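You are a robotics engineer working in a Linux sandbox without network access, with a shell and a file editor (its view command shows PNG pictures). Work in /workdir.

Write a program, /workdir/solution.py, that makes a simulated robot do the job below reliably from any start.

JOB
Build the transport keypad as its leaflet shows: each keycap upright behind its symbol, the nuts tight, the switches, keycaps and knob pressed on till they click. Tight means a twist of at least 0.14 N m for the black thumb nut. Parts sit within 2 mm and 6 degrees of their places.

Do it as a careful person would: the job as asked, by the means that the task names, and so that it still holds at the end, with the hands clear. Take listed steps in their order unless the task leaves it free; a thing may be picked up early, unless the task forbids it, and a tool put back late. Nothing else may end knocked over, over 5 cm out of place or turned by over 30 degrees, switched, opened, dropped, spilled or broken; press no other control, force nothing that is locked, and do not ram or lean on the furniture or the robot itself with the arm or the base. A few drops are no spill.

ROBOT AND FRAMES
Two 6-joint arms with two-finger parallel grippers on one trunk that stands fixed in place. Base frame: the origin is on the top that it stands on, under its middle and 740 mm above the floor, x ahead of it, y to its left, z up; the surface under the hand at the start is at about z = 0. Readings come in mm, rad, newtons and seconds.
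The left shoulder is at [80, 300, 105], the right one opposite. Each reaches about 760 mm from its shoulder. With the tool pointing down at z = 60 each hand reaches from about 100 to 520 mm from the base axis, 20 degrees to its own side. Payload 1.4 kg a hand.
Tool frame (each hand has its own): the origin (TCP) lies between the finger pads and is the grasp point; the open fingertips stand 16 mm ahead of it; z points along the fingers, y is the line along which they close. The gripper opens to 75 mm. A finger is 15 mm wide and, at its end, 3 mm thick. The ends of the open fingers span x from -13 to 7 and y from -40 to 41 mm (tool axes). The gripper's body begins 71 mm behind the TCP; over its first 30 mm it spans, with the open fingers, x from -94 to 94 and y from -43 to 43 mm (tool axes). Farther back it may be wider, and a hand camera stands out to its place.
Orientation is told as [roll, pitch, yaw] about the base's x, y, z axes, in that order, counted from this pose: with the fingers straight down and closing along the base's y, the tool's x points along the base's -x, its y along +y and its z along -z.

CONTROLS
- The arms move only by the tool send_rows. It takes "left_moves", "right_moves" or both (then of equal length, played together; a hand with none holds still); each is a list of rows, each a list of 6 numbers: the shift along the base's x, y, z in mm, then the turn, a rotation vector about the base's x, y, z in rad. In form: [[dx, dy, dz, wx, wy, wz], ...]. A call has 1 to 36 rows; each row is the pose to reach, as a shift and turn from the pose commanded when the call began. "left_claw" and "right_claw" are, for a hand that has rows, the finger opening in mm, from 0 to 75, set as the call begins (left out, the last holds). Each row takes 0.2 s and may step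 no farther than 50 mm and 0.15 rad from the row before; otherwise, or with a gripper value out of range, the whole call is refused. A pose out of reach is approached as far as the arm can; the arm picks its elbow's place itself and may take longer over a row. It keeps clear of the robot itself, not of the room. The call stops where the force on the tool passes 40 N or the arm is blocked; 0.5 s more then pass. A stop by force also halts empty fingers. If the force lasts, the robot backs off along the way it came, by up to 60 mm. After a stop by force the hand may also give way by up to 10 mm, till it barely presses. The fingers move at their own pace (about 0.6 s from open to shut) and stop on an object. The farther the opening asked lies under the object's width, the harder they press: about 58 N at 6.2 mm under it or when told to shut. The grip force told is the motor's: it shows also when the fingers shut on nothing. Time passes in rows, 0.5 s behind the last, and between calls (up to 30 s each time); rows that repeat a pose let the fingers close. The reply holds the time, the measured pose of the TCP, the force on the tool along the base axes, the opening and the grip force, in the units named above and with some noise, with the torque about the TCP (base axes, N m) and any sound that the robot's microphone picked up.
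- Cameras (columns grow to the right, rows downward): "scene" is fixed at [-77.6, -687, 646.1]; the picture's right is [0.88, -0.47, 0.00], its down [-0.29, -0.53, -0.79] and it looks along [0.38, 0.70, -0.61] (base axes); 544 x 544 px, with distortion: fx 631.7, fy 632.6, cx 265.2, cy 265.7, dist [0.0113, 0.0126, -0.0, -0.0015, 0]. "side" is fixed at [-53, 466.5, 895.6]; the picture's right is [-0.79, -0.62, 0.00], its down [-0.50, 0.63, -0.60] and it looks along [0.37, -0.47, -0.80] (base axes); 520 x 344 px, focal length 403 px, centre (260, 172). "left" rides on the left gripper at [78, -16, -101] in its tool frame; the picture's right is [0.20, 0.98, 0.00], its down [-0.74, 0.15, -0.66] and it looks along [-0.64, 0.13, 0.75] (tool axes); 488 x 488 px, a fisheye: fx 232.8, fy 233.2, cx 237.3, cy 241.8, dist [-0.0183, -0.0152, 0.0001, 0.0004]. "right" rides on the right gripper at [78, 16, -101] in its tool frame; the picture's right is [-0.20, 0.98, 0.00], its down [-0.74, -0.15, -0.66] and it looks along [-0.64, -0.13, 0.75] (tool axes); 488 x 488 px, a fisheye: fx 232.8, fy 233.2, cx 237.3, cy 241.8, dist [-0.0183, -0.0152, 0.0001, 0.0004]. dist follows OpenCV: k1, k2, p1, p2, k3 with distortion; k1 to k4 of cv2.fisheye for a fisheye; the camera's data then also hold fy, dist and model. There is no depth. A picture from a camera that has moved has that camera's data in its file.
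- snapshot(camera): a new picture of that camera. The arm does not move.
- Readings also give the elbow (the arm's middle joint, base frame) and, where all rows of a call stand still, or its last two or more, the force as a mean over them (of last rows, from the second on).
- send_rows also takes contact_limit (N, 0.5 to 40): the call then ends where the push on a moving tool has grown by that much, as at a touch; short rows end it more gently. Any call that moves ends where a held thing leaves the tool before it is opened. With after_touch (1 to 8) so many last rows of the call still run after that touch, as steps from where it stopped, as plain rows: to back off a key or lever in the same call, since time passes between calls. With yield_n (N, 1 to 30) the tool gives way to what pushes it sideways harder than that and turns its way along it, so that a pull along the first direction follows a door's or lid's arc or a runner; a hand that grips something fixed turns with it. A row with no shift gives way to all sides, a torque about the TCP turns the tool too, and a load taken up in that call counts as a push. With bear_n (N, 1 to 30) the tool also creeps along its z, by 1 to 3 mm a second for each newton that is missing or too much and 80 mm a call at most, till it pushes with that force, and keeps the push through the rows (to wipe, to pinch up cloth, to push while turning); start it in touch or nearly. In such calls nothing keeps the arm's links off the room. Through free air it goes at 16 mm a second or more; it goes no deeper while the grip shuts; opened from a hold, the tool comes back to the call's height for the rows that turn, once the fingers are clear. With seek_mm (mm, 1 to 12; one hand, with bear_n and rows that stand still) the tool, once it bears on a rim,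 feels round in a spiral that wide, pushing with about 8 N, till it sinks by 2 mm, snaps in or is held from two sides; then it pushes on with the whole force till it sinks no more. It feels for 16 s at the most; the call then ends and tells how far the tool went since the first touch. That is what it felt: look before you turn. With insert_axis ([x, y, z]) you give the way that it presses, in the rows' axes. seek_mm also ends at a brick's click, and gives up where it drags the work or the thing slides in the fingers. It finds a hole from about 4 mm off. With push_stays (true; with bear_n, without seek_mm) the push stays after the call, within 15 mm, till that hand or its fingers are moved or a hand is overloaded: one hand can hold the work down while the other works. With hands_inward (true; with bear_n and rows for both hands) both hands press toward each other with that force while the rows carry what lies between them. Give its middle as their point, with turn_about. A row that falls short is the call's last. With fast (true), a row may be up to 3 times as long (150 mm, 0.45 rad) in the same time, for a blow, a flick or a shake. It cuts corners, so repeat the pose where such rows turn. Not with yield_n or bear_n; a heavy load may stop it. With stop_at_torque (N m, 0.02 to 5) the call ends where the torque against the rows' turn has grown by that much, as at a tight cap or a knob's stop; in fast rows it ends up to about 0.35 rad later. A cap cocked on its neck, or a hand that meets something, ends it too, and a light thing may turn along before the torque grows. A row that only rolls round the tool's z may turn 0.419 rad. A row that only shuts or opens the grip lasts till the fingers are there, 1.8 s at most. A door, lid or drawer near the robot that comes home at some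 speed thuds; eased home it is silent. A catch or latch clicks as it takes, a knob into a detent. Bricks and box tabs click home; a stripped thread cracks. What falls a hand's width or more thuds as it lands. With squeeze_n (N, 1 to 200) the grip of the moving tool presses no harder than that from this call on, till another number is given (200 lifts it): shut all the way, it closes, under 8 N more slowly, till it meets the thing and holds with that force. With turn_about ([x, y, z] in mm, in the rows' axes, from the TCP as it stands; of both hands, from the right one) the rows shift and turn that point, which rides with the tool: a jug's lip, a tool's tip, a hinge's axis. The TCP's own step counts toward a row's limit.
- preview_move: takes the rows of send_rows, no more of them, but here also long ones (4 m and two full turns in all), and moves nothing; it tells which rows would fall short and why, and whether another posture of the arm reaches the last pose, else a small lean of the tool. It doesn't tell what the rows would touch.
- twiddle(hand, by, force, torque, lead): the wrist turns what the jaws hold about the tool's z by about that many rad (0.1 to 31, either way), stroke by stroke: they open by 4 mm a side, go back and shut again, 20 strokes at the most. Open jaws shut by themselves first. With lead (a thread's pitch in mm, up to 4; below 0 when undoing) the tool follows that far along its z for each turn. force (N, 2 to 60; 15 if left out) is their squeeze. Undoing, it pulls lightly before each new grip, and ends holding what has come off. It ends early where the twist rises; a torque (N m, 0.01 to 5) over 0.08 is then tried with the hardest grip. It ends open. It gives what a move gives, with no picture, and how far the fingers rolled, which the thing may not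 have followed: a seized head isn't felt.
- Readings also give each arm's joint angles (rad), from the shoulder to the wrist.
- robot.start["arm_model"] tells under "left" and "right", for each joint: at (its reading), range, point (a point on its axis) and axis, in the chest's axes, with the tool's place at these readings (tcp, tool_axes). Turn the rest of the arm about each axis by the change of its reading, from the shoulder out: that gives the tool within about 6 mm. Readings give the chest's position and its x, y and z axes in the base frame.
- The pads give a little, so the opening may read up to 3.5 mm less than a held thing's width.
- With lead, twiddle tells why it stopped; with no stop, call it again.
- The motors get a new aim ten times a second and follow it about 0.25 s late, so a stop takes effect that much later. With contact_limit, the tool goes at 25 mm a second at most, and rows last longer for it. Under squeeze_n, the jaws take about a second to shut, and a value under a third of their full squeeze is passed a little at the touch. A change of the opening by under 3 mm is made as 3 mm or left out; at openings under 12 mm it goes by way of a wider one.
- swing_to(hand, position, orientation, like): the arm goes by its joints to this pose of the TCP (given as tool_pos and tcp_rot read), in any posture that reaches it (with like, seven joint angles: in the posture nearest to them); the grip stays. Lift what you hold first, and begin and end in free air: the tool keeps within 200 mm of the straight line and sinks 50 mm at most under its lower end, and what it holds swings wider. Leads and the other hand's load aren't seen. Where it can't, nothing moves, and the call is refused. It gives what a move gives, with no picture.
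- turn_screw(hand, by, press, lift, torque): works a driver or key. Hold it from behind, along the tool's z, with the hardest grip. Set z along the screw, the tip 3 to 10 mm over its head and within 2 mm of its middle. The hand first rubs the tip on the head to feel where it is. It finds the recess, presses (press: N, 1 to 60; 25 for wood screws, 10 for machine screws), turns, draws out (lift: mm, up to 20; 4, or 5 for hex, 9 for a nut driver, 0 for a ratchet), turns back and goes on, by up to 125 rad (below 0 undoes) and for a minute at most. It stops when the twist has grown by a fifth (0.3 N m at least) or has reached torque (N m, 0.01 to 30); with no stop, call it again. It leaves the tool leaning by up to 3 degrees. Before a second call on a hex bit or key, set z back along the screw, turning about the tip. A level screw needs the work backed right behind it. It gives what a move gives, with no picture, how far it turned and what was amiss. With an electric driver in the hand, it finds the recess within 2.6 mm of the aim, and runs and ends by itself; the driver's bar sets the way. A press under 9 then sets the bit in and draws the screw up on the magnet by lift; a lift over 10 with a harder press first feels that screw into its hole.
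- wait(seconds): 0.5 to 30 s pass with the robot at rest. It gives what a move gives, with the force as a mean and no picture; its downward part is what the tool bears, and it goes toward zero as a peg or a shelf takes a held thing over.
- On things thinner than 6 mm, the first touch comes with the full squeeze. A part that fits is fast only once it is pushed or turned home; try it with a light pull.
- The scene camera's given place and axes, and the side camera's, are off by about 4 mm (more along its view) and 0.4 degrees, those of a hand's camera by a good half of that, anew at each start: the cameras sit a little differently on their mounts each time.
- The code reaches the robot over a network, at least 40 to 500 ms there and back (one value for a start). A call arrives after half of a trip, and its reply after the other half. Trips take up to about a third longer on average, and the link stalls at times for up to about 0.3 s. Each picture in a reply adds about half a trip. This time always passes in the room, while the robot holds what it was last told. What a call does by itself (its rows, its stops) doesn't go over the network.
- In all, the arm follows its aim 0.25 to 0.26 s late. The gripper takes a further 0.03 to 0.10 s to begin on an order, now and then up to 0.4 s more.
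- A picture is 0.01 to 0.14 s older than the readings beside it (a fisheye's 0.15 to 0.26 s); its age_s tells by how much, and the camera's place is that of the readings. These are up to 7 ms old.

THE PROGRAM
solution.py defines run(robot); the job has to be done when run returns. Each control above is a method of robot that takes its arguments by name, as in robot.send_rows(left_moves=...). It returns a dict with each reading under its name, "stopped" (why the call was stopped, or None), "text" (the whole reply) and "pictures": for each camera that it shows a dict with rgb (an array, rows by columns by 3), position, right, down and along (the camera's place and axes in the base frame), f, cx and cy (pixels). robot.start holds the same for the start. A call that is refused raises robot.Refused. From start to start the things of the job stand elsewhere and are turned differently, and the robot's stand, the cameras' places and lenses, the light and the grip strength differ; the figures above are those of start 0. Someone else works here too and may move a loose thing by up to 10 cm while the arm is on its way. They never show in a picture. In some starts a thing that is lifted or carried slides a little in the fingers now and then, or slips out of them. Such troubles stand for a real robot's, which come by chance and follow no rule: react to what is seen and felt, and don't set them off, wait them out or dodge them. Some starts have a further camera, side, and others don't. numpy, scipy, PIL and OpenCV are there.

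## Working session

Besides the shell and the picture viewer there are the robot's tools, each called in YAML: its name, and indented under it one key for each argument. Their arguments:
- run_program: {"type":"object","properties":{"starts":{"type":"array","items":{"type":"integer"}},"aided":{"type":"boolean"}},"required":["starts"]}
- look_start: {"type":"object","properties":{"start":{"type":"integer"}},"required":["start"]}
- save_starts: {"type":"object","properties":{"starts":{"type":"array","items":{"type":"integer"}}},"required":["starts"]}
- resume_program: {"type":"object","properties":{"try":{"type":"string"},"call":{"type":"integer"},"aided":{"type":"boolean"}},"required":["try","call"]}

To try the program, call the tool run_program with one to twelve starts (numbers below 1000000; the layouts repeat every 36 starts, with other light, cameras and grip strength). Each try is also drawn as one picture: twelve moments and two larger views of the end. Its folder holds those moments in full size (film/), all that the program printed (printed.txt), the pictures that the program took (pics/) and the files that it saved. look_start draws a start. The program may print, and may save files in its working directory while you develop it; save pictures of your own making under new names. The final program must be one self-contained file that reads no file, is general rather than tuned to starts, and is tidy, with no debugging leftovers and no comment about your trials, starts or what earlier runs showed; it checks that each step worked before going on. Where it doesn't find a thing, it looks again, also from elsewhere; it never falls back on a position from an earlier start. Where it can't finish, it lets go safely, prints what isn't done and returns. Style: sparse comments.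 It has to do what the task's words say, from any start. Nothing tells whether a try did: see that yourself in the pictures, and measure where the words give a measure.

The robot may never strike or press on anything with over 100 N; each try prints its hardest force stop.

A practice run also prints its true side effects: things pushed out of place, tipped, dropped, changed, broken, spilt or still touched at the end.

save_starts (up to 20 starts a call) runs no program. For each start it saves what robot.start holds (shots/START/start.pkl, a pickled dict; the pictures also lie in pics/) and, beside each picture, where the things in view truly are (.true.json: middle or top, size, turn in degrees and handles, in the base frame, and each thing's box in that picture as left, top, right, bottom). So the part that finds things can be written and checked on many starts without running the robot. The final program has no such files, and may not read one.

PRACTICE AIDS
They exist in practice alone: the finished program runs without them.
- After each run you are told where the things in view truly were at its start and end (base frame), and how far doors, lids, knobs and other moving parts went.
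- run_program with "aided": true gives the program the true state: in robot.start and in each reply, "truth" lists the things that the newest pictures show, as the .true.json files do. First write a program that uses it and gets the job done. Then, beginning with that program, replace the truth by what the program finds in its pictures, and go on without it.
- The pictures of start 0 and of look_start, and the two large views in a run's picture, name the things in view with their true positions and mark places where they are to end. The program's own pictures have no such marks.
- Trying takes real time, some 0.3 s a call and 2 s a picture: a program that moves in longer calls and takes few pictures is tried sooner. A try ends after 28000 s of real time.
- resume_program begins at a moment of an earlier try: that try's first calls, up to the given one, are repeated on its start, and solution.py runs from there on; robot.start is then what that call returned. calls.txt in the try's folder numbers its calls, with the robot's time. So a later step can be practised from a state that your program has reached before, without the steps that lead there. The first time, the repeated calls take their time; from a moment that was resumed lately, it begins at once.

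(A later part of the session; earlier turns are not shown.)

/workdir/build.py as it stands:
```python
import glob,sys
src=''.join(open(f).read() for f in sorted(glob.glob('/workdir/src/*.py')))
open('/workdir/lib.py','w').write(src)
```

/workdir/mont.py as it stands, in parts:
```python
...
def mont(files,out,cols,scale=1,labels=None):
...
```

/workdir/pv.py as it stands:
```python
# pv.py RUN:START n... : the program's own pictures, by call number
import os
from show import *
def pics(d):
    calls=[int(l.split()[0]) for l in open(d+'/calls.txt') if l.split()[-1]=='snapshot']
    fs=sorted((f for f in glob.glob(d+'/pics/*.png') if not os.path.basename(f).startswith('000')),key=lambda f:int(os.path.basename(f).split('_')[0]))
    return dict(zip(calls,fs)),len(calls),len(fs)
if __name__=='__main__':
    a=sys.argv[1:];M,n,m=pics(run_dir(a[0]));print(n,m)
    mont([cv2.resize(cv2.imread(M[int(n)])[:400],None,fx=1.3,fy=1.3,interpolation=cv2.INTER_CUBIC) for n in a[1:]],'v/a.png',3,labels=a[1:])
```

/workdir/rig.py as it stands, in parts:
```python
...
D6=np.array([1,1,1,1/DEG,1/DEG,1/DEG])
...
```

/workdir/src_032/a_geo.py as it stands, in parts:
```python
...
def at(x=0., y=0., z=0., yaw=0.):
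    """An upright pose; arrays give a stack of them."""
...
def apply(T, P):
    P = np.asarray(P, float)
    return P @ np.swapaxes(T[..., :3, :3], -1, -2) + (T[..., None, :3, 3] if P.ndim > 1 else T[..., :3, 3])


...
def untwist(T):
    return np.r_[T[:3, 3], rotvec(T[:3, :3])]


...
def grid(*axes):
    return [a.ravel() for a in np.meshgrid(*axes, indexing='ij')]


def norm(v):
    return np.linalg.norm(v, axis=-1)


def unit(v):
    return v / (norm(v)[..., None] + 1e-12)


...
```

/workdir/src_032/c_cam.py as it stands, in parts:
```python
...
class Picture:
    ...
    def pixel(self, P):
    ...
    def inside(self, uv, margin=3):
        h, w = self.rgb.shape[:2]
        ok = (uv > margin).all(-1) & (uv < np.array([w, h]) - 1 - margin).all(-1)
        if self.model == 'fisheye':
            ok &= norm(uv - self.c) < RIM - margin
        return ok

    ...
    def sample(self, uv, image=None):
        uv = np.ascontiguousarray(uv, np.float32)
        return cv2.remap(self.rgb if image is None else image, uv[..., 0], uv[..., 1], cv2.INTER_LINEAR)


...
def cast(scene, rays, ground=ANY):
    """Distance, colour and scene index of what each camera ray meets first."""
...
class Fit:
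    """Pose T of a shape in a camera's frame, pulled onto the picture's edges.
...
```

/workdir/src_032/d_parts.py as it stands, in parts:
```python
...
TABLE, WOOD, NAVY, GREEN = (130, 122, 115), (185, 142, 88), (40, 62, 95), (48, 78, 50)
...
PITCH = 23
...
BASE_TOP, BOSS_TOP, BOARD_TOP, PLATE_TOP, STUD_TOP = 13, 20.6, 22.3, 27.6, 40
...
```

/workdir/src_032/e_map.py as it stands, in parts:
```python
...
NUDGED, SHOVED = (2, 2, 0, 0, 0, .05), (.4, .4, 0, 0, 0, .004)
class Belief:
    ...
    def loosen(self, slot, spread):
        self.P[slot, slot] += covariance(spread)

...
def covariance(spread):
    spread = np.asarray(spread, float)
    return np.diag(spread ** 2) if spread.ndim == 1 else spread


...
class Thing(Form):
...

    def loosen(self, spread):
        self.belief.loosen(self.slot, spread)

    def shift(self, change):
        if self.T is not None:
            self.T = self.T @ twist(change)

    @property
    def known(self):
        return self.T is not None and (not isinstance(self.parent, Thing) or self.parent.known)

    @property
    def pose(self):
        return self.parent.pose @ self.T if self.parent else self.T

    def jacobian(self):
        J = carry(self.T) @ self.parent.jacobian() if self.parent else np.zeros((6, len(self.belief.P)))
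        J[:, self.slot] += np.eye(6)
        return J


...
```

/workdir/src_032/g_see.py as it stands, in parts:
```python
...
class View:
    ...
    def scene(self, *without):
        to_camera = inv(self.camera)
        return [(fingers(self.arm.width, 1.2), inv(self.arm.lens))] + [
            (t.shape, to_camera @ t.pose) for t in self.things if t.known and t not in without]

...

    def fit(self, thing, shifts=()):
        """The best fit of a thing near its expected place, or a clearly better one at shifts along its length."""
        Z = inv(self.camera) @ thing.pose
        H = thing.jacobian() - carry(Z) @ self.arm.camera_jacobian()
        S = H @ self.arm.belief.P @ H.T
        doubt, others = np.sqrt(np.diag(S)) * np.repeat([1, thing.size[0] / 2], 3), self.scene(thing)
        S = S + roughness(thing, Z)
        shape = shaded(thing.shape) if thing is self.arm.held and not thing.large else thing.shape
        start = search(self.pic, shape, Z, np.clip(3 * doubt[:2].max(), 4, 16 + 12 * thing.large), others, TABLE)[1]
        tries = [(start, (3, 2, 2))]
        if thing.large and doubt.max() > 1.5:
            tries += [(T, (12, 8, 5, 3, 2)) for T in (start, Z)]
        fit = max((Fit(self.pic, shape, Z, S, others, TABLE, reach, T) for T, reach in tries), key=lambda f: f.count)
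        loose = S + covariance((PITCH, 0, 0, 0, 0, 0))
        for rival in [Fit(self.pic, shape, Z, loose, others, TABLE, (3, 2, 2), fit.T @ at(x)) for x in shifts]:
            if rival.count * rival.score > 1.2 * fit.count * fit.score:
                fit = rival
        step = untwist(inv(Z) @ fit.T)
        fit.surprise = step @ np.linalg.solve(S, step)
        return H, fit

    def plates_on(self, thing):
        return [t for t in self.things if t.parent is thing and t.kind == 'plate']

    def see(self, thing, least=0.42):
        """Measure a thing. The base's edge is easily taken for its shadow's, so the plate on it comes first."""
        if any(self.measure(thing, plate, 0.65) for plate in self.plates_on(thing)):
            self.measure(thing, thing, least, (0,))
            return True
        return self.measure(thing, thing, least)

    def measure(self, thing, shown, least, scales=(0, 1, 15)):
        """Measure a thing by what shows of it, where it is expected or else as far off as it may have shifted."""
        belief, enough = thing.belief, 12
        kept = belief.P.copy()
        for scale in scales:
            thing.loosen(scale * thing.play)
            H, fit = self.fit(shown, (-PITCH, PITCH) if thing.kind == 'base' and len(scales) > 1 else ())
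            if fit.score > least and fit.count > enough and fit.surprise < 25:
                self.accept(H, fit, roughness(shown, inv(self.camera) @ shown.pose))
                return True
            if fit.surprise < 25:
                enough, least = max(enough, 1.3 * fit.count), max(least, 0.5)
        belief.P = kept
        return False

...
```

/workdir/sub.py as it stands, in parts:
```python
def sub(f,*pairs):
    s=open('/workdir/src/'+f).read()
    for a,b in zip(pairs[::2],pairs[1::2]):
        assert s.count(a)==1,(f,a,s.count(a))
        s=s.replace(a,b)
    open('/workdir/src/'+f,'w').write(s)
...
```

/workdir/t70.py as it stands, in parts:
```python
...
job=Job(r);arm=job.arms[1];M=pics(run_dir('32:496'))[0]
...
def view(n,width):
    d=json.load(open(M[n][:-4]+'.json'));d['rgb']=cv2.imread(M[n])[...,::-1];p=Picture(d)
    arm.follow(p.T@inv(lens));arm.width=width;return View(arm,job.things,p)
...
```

View /workdir/v/a.png

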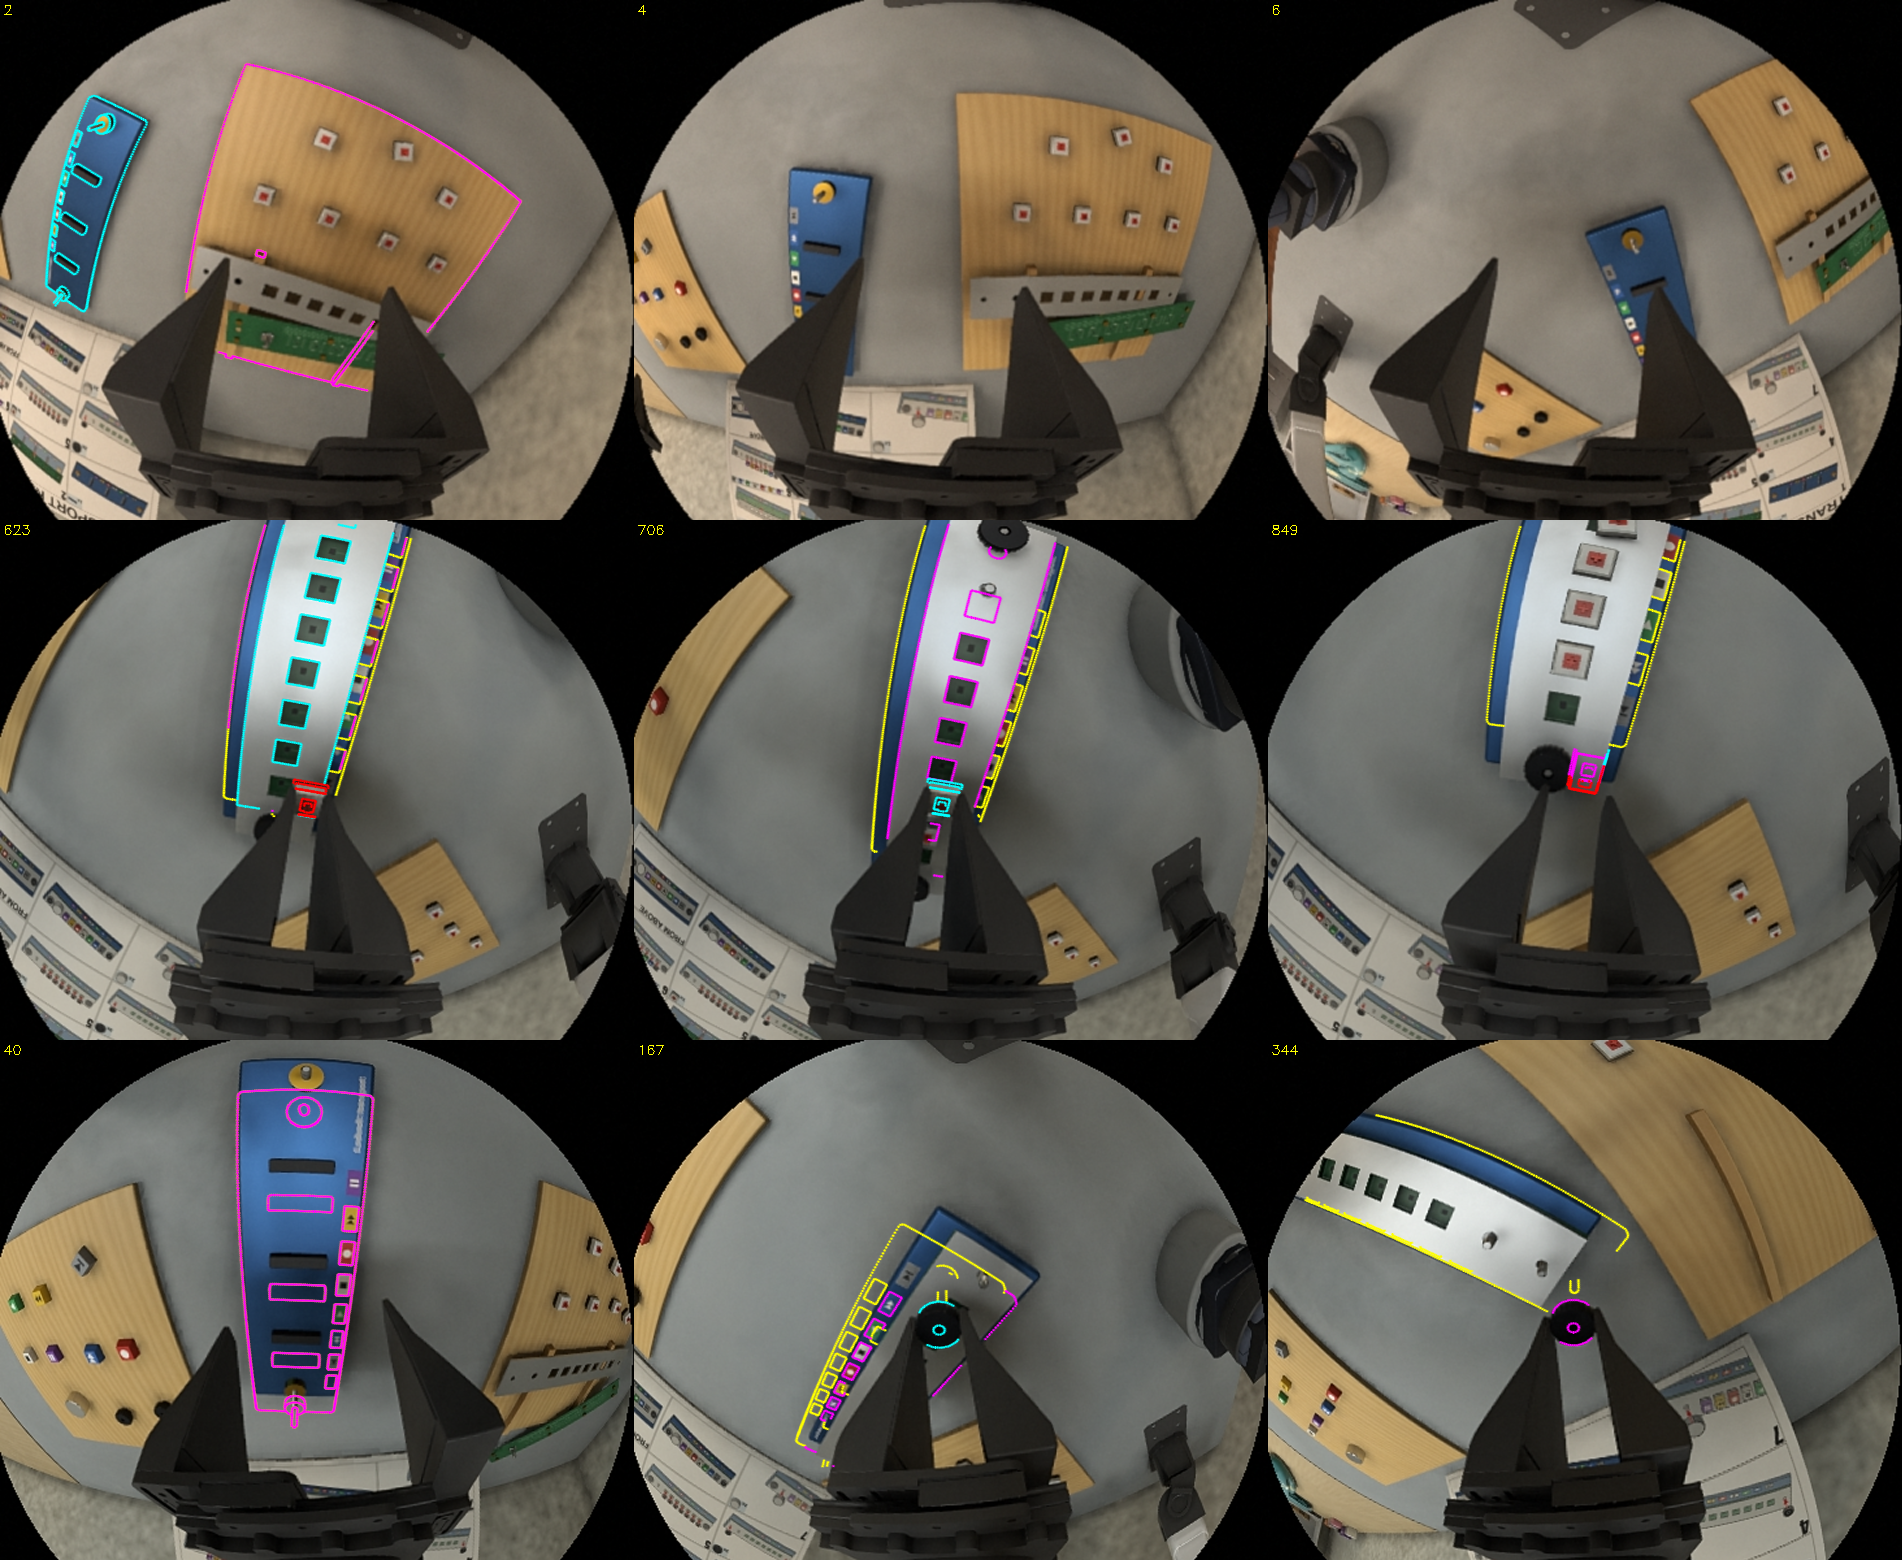

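```bash
cd /workdir && cat sub.py && sed -n 83,135p src/g_see.py && cat > e3.py <<'E'
from sub import sub
sub('src/e_map.py','''    @property
    def pose(self):
        return self.parent.pose @ self.T if self.parent else self.T
''','''    @property
    def pose(self):
        return self.parent.pose @ self.T if self.parent else self.T

    @property
    def root(self):
        return self.parent.root if isinstance(self.parent, Thing) else self
''')
sub('src/g_see.py','''    def fit(self, thing, shifts=()):
        """The best fit of a thing near its expected place, or a clearly better one at shifts along its length."""
''','''    def fit(self, thing, keyed=False):
        """The best fit of a thing near its expected place; a keyed one may be whole keys off along its length."""
''','''        loose = S + covariance((PITCH, 0, 0, 0, 0, 0))
        for rival in [Fit(self.pic, shape, Z, loose, others, TABLE, (3, 2, 2), fit.T @ at(x)) for x in shifts]:
            if rival.count * rival.score > 1.2 * fit.count * fit.score:
                fit = rival
''','''        shift = PITCH * self.keys_off(thing, fit.T) if keyed else 0
        if shift:
            loose = S + covariance((shift, 0, 0, 0, 0, 0))
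            fit = Fit(self.pic, shape, Z, loose, others, TABLE, (3, 2, 2), fit.T @ at(shift))
''','''    def plates_on(self, thing):
''','''    def keys_off(self, thing, Z):
        """Edges repeat from key to key, colours don't: by how many keys the keypad lies off a part's pose Z."""
        keypad = [t for t in self.things if t.known and t.root is thing.root]
        steps, others = np.arange(-3, 4), self.scene(*keypad)
        x, y = grid(np.arange(-170, 171, 3.5), np.arange(-38, 39, 3.5))
        rays = unit(apply(Z @ inv(thing.nominal), np.c_[x, y, 0 * x + BOARD_TOP]))
        rays = rays[self.pic.inside(self.pic.pixel(rays))]
        frames = Z @ at(steps * PITCH) @ inv(thing.pose)
        meant = np.array([cast([(t.shape, F @ t.pose) for t in keypad] + others, rays, TABLE)[1] for F in frames])
        shows = ~(meant[..., 0] < 0).any(0)
        if not shows.any():
            return 0
        seen = self.pic.sample(self.pic.pixel(rays[None, shows]))
        light = np.log((seen + 20) / (np.nan_to_num(meant[:, shows], nan=125) + 20)) - self.arm.cast
        grey = light.mean(-1)
        odd = np.minimum(norm(light - grey[..., None]), 0.5) + 0.6 * np.clip(abs(grey - np.median(grey)) - 0.3, 0, 1)
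        return steps[np.argmin(odd.sum(1) - 8 * (steps == 0))]

    def plates_on(self, thing):
''','''self.fit(shown, (-PITCH, PITCH) if thing.kind == 'base' and len(scales) > 1 else ())''','''self.fit(shown, thing.kind == 'base' and len(scales) > 1)''')
E
python3 e3.py && python3 build.py && python3 t70.py
```

```text
def sub(f,*pairs):
    s=open('/workdir/src/'+f).read()
    for a,b in zip(pairs[::2],pairs[1::2]):
        assert s.count(a)==1,(f,a,s.count(a))
        s=s.replace(a,b)
    open('/workdir/src/'+f,'w').write(s)
def between(f,a,b,new):
    s=open('/workdir/src/'+f).read()
    i=s.index(a);j=s.index(b,i) if b else len(s)
    open('/workdir/src/'+f,'w').write(s[:i]+new+s[j:])
            self.accept(H, fit, FLOOR)

    def fit(self, thing, shifts=()):
        """The best fit of a thing near its expected place, or a clearly better one at shifts along its length."""
        Z = inv(self.camera) @ thing.pose
        H = thing.jacobian() - carry(Z) @ self.arm.camera_jacobian()
        S = H @ self.arm.belief.P @ H.T
        doubt, others = np.sqrt(np.diag(S)) * np.repeat([1, thing.size[0] / 2], 3), self.scene(thing)
        S = S + roughness(thing, Z)
        shape = shaded(thing.shape) if thing is self.arm.held and not thing.large else thing.shape
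        start = search(self.pic, shape, Z, np.clip(3 * doubt[:2].max(), 4, 16 + 12 * thing.large), others, TABLE)[1]
        tries = [(start, (3, 2, 2))]
        if thing.large and doubt.max() > 1.5:
            tries += [(T, (12, 8, 5, 3, 2)) for T in (start, Z)]
        fit = max((Fit(self.pic, shape, Z, S, others, TABLE, reach, T) for T, reach in tries), key=lambda f: f.count)
        loose = S + covariance((PITCH, 0, 0, 0, 0, 0))
        for rival in [Fit(self.pic, shape, Z, loose, others, TABLE, (3, 2, 2), fit.T @ at(x)) for x in shifts]:
            if rival.count * rival.score > 1.2 * fit.count * fit.score:
                fit = rival
        step = untwist(inv(Z) @ fit.T)
        fit.surprise = step @ np.linalg.solve(S, step)
        return H, fit

    def plates_on(self, thing):
        return [t for t in self.things if t.parent is thing and t.kind == 'plate']

    def see(self, thing, least=0.42):
        """Measure a thing. The base's edge is easily taken for its shadow's, so the plate on it comes first."""
        if any(self.measure(thing, plate, 0.65) for plate in self.plates_on(thing)):
            self.measure(thing, thing, least, (0,))
            return True
        return self.measure(thing, thing, least)

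    def measure(self, thing, shown, least, scales=(0, 1, 15)):
        """Measure a thing by what shows of it, where it is expected or else as far off as it may have shifted."""
        belief, enough = thing.belief, 12
        kept = belief.P.copy()
        for scale in scales:
            thing.loosen(scale * thing.play)
            H, fit = self.fit(shown, (-PITCH, PITCH) if thing.kind == 'base' and len(scales) > 1 else ())
            if fit.score > least and fit.count > enough and fit.surprise < 25:
                self.accept(H, fit, roughness(shown, inv(self.camera) @ shown.pose))
                return True
            if fit.surprise < 25:
                enough, least = max(enough, 1.3 * fit.count), max(least, 0.5)
        belief.P = kept
        return False

    def covers(self, thing):
        """Whether enough of a thing shows near by to judge it."""
        x, y = np.meshgrid(*[np.linspace(-0.4, 0.4, 5) * side for side in thing.size[:2]])
        P = apply(inv(self.camera) @ thing.pose, np.stack([x, y, 0 * x + 8 * (not thing.large)], -1).reshape(-1, 3))
        hidden = cast(self.scene(thing), unit(P))[0] < norm(P) - 15Traceback (most recent call last):
  File "/workdir/e3.py", line 2, in <module>
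    sub('src/e_map.py','''    @property
    ~~~^^^^^^^^^^^^^^^^^^^^^^^^^^^^^^^^
        def pose(self):
        ^^^^^^^^^^^^^^^
    ...<7 lines>...
            return self.parent.root if isinstance(self.parent, Thing) else self
            ^^^^^^^^^^^^^^^^^^^^^^^^^^^^^^^^^^^^^^^^^^^^^^^^^^^^^^^^^^^^^^^^^^^
    ''')
    ^^^^
  File "/workdir/sub.py", line 2, in sub
    s=open('/workdir/src/'+f).read()
      ~~~~^^^^^^^^^^^^^^^^^^^
FileNotFoundError: [Errno 2] No such file or directory: '/workdir/src/src/e_map.py'
```

```bash
cd /workdir && cat > ends.py <<'E'
# ends.py RUN : the last pictures that the program took in each try
from pv import *
ims=[];lab=[]
for d in sorted(glob.glob(f'runs/{int(sys.argv[1]):03d}_start*')):
    M=pics(d)[0]
    for n in sorted(M)[-2:]: ims.append(cv2.imread(M[n])[:330,40:450]);lab.append(d.split('start')[1]+' %d'%n)
mont(ims[:12],'v/a.png',4,labels=lab[:12]);mont(ims[12:],'v/b.png',4,labels=lab[12:])
E
python3 ends.py 32 && echo ok
```

```text
ok
```

```bash
cd /workdir && sed -i "s#'src/#'#" e3.py && python3 e3.py && python3 build.py && python3 t70.py
```

```text
    plate 0.59 177 s4 [-1.52  2.69  3.47 -2.03 -0.49  1.77]
    plate 0.60 177 s3 [-1.52  2.7   3.47 -2.19 -0.5   1.77]
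    plate 0.60 178 s3 [-1.51  2.75  3.45 -2.78 -0.51  1.77]
    base 0.81 192 s1 [-1.52  3.35  3.19  1.03 -0.14  1.55]
914 True [251.26  27.6    0.     0.     0.   160.14]
    plate 0.75 139 s2 [ 0.99 -0.26  0.63 -0.17  0.07  0.21]
    white 0.60 45 s9 [-2.38  0.14  1.86 -0.37 -1.62  0.11]
    plate 0.75 196 s5 [ 1.39 -0.47  1.25 -0.47 -0.04  0.07]
    base 0.92 224 s6 [-1.27  0.7  -1.03  0.69  0.04 -0.17]
944 True [250.73  27.38   0.     0.     0.01 160.22]
    plate 0.77 170 s4 [ 1.07 -0.47  0.82 -0.02  0.01  0.06]
    red 0.72 58 s17 [-2.93 -0.03  2.55 -0.67 -2.61  0.04]
    plate 0.79 181 s9 [-1.35 -0.44  2.08 -0.24 -0.05  0.04]
    base 0.92 230 s0 [ 0.24  0.46 -0.14  0.28 -0.19 -0.09]
972 True [251.16  27.56   0.     0.01   0.   160.22]
    plate 0.81 143 s1 [-0.18 -0.34  0.52 -0.09  0.04  0.08]
    yellow 0.61 53 s3 [-2.38  0.19  3.53  0.52 -1.08 -0.46]
    plate 0.83 142 s0 [-0.16 -0.12 -0.36 -0.01 -0.09  0.01]
    base 0.94 237 s2 [ 0.2   0.32 -0.72  0.3   0.01 -0.07]
996 True [251.16  27.71   0.     0.01   0.   160.16]
    plate 0.82 142 s0 [-0.09 -0.17  0.4  -0.07 -0.04  0.03]
    purple 0.73 69 s6 [-3.14  0.07  4.19 -0.52 -0.11  0.39]
```

View /workdir/v/a.png

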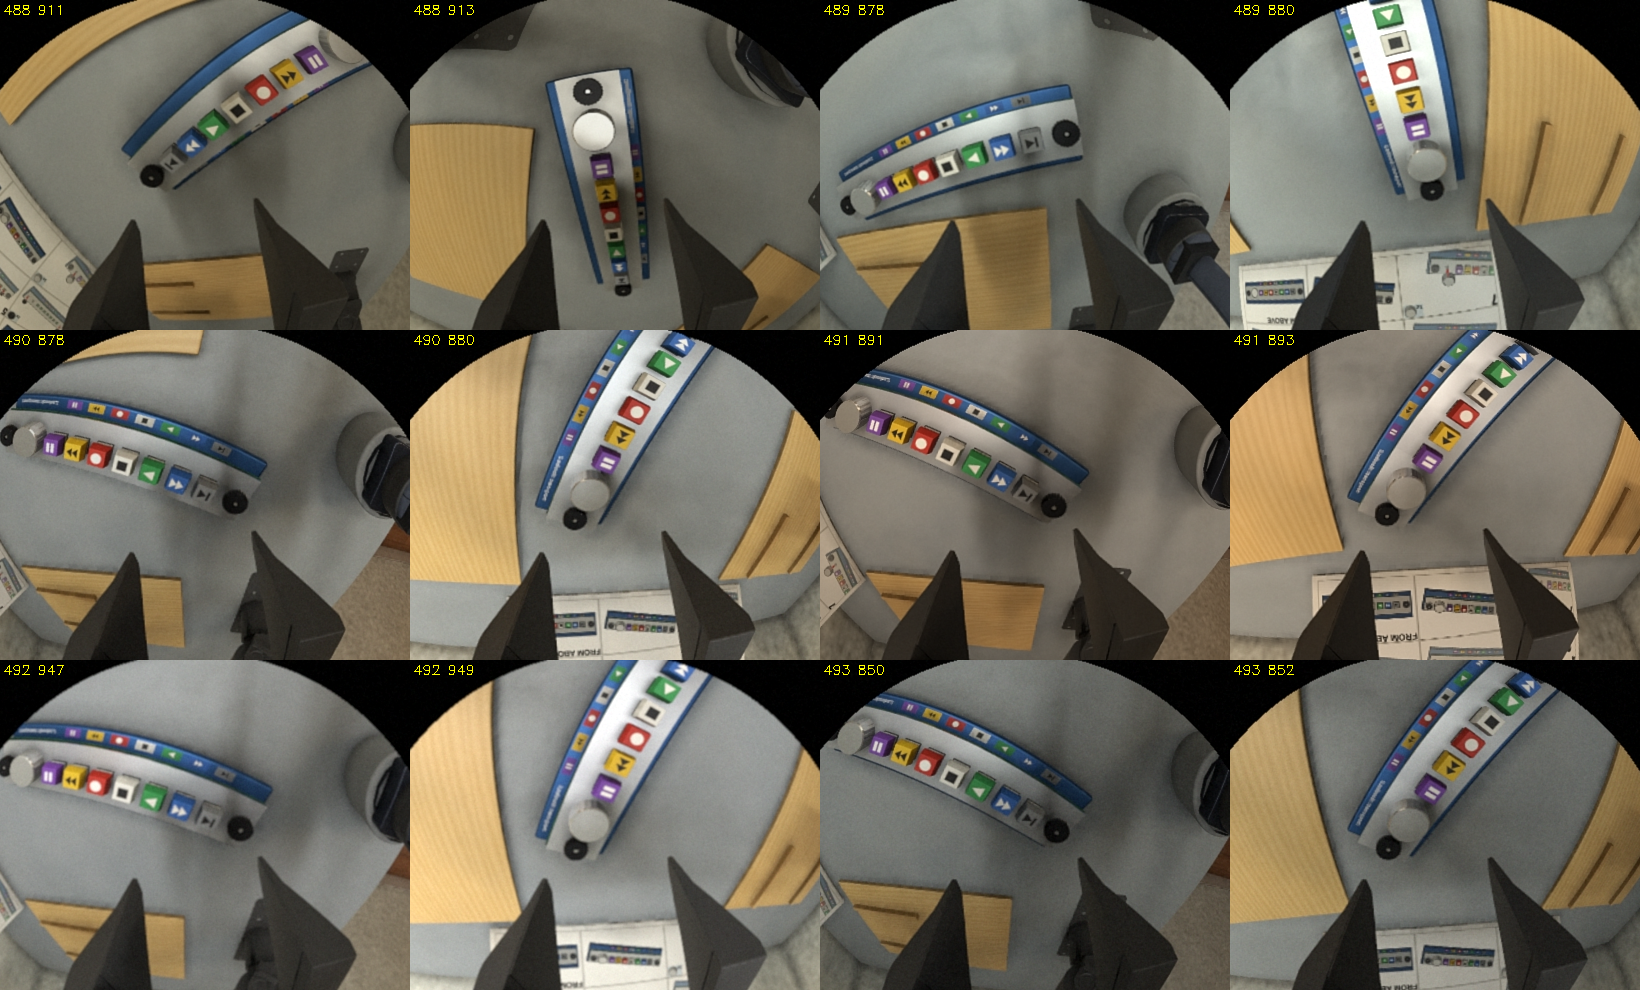

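View /workdir/v/b.png

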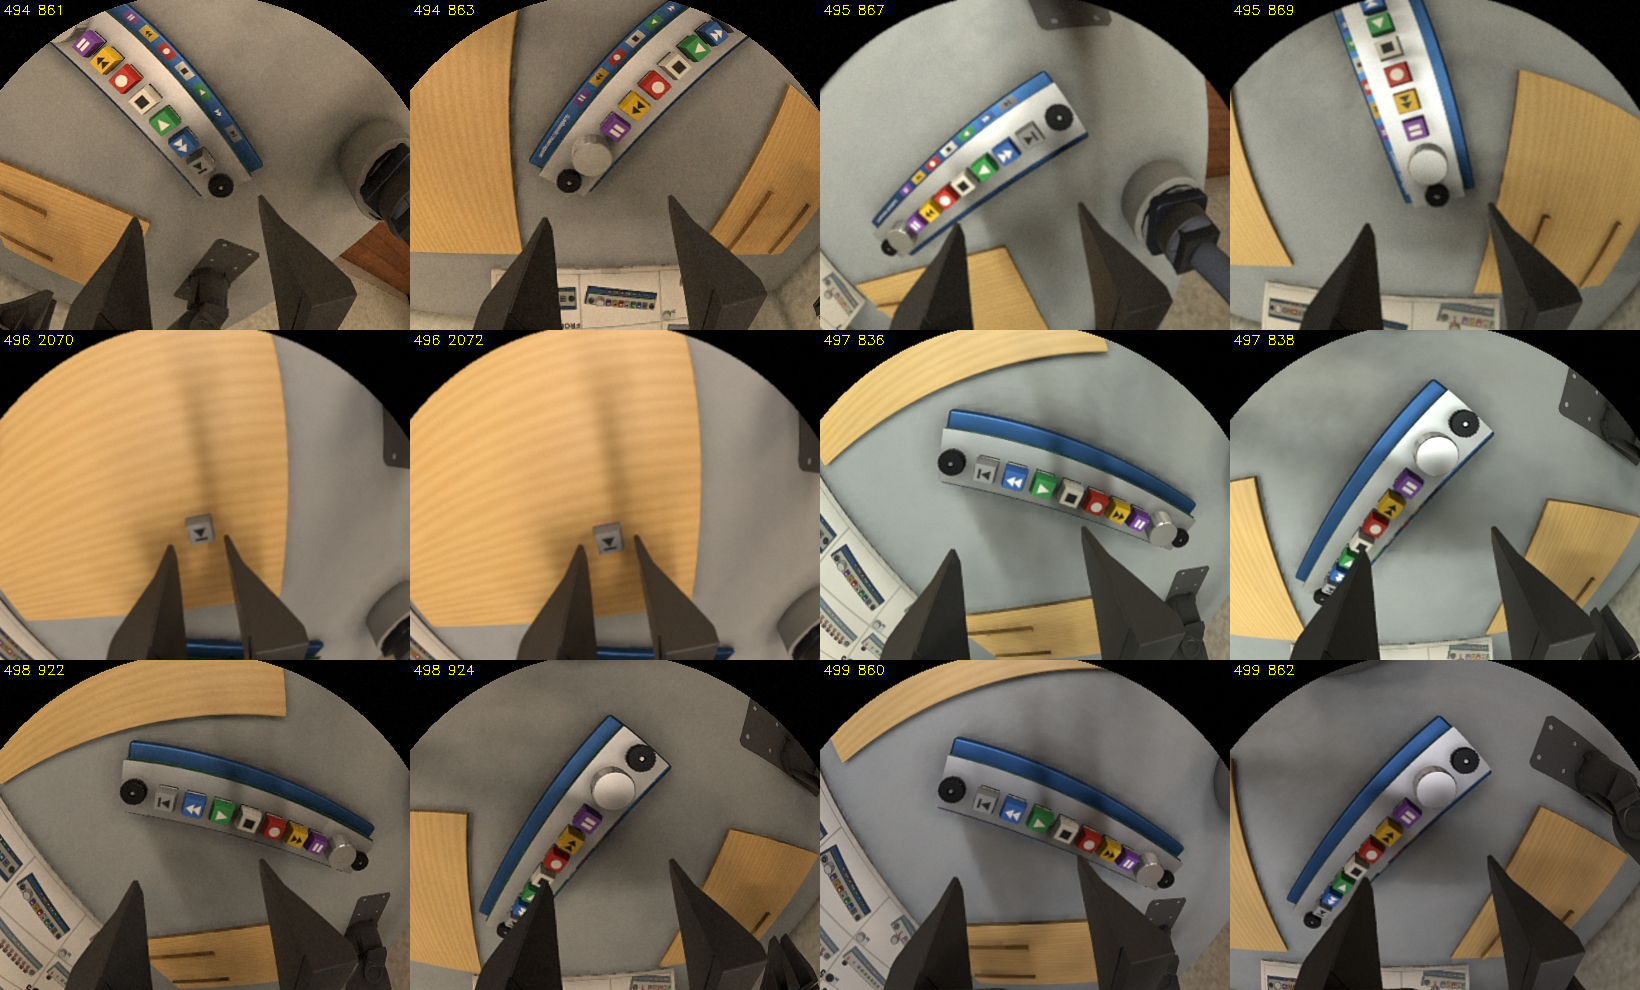

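```bash
cd /workdir && cat >> t70.py <<'E'
good=job.base.T;P0=job.base.belief.P.copy();E0=arm.errors.copy()
for n,w in((996,30.5),(1005,16.5)):
  for k in(-3,-2,-1,1,2):
    job.base.T=good@at(k*PITCH);job.base.belief.P=P0.copy();arm.errors=E0.copy();v=view(n,w);job.base.loosen(SHOVED);t0=time.time();print('==',n,k,v.see(job.base),untwist(inv(good)@job.base.T)*D6,'%.1fs'%(time.time()-t0))
E
python3 t70.py | grep == ; awk '$2>150 && $2<330' runs/032_start499/calls.txt | tr '\n' ';' | cut -c1-3000
```

```text
== 996 -3 False [-69.  -0.   0.   0.   0.  -0.] 0.9s
== 996 -2 False [-46.   0.   0.   0.   0.  -0.] 0.9s
== 996 -1 True [ 1.95  0.08 -0.   -0.    0.    0.06] 0.5s
== 996 1 True [ 2.07  0.07 -0.    0.    0.    0.05] 0.6s
== 996 2 False [46. -0.  0.  0.  0. -0.] 1.6s
== 1005 -3 False [-69.  -0.   0.   0.   0.  -0.] 1.6s
== 1005 -2 False [-46.   0.   0.   0.   0.  -0.] 1.7s
== 1005 -1 True [-2.13  1.06 -0.   -0.   -0.    0.04] 0.9s
== 1005 1 True [1.56 0.31 0.   0.   0.   0.23] 0.8s
== 1005 2 False [46. -0.  0.  0.  0. -0.] 1.5s
66 153.2 s send_rows;67 156.1 s send_rows;68 156.3 s snapshot;69 160.6 s send_rows;70 160.8 s snapshot;71 161.8 s send_rows;72 162.7 s send_rows;73 165.1 s send_rows;74 166.8 s send_rows;75 167.7 s send_rows;76 177.0 s send_rows;77 179.9 s send_rows;78 180.0 s snapshot;79 183.1 s send_rows;80 183.3 s snapshot;81 184.3 s send_rows;82 185.2 s send_rows;83 186.1 s send_rows;84 187.0 s send_rows;85 187.9 s send_rows;86 188.8 s send_rows;87 189.6 s send_rows;88 190.5 s send_rows;89 191.4 s send_rows;90 192.2 s send_rows;91 193.1 s send_rows;92 194.0 s send_rows;93 195.7 s send_rows;94 197.3 s send_rows;95 197.5 s snapshot;96 202.3 s send_rows;97 202.5 s snapshot;98 205.8 s send_rows;99 212.7 s send_rows;100 212.8 s snapshot;101 216.3 s send_rows;102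 216.5 s snapshot;103 217.5 s send_rows;104 218.4 s send_rows;105 220.8 s send_rows;106 222.5 s send_rows;107 223.4 s send_rows;108 231.0 s send_rows;109 231.2 s snapshot;110 234.2 s send_rows;111 234.4 s snapshot;112 235.7 s send_rows;113 236.5 s send_rows;114 237.4 s send_rows;115 238.3 s send_rows;116 239.2 s send_rows;117 240.0 s send_rows;118 240.9 s send_rows;119 241.8 s send_rows;120 242.7 s send_rows;121 243.5 s send_rows;122 245.2 s send_rows;123 246.8 s send_rows;124 247.0 s snapshot;125 250.7 s send_rows;126 255.2 s send_rows;127 255.3 s snapshot;128 257.2 s send_rows;129 257.4 s snapshot;130 258.4 s send_rows;131 259.2 s send_rows;132 260.5 s send_rows;133 261.8 s send_rows;134 264.6 s send_rows;135 270.8 s send_rows;136 270.9 s snapshot;137 272.0 s send_rows;138 272.9 s send_rows;139 273.7 s send_rows;140 274.6 s send_rows;141 275.5 s send_rows;142 276.3 s send_rows;143 277.2 s send_rows;144 278.1 s send_rows;145 278.9 s send_rows;146 279.8 s send_rows;147 280.7 s send_rows;148 281.6 s send_rows;149 282.4 s send_rows;150 284.1 s send_rows;151 285.8 s send_rows;152 285.9 s snapshot;153 292.3 s send_rows;154 292.5 s snapshot;155 293.7 s send_rows;156 294.5 s send_rows;157 295.4 s send_rows;158 296.3 s send_rows;159 297.1 s send_rows;160 298.6 s send_rows;161 299.5 s send_rows;162 306.0 s send_rows;163 307.0 s send_rows;164 308.4 s send_rows;165 312.6 s send_rows;166 312.8 s snapshot;167 314.0 s send_rows;168 315.4 s send_rows;169 316.3 s send_rows;170 322.8 s send_rows;171 323.6 s send_rows;172 325.1 s send_rows;173 329.2 s send_rows;174 329.4 s snapshot;
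```

View /workdir/runs/032_start499/film.png

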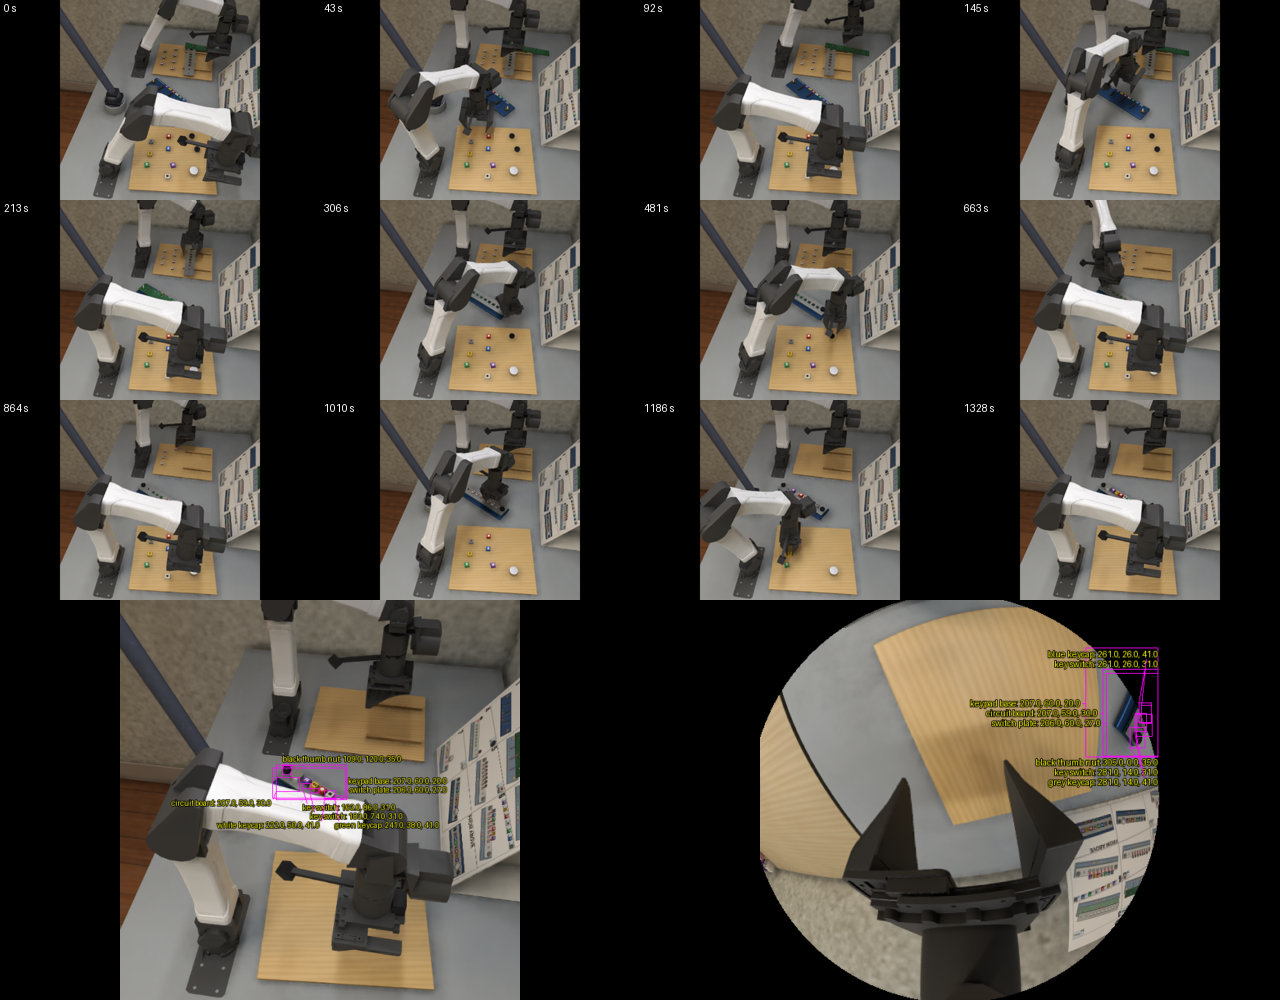

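```bash
cd /workdir && cat dev_full.py && cp dev_full.py solution.py && cp -r src src_033
```

```text
import sys; sys.path.insert(0,'/workdir')
from rig import *
def body(job):
    try: job.build()
    except (Stuck,Setback) as e: say('STUCK',e);print('STUCK',e)
    else: say('BUILT');print('BUILT')
    job.leave()
def run(robot): dev(robot,body)
```

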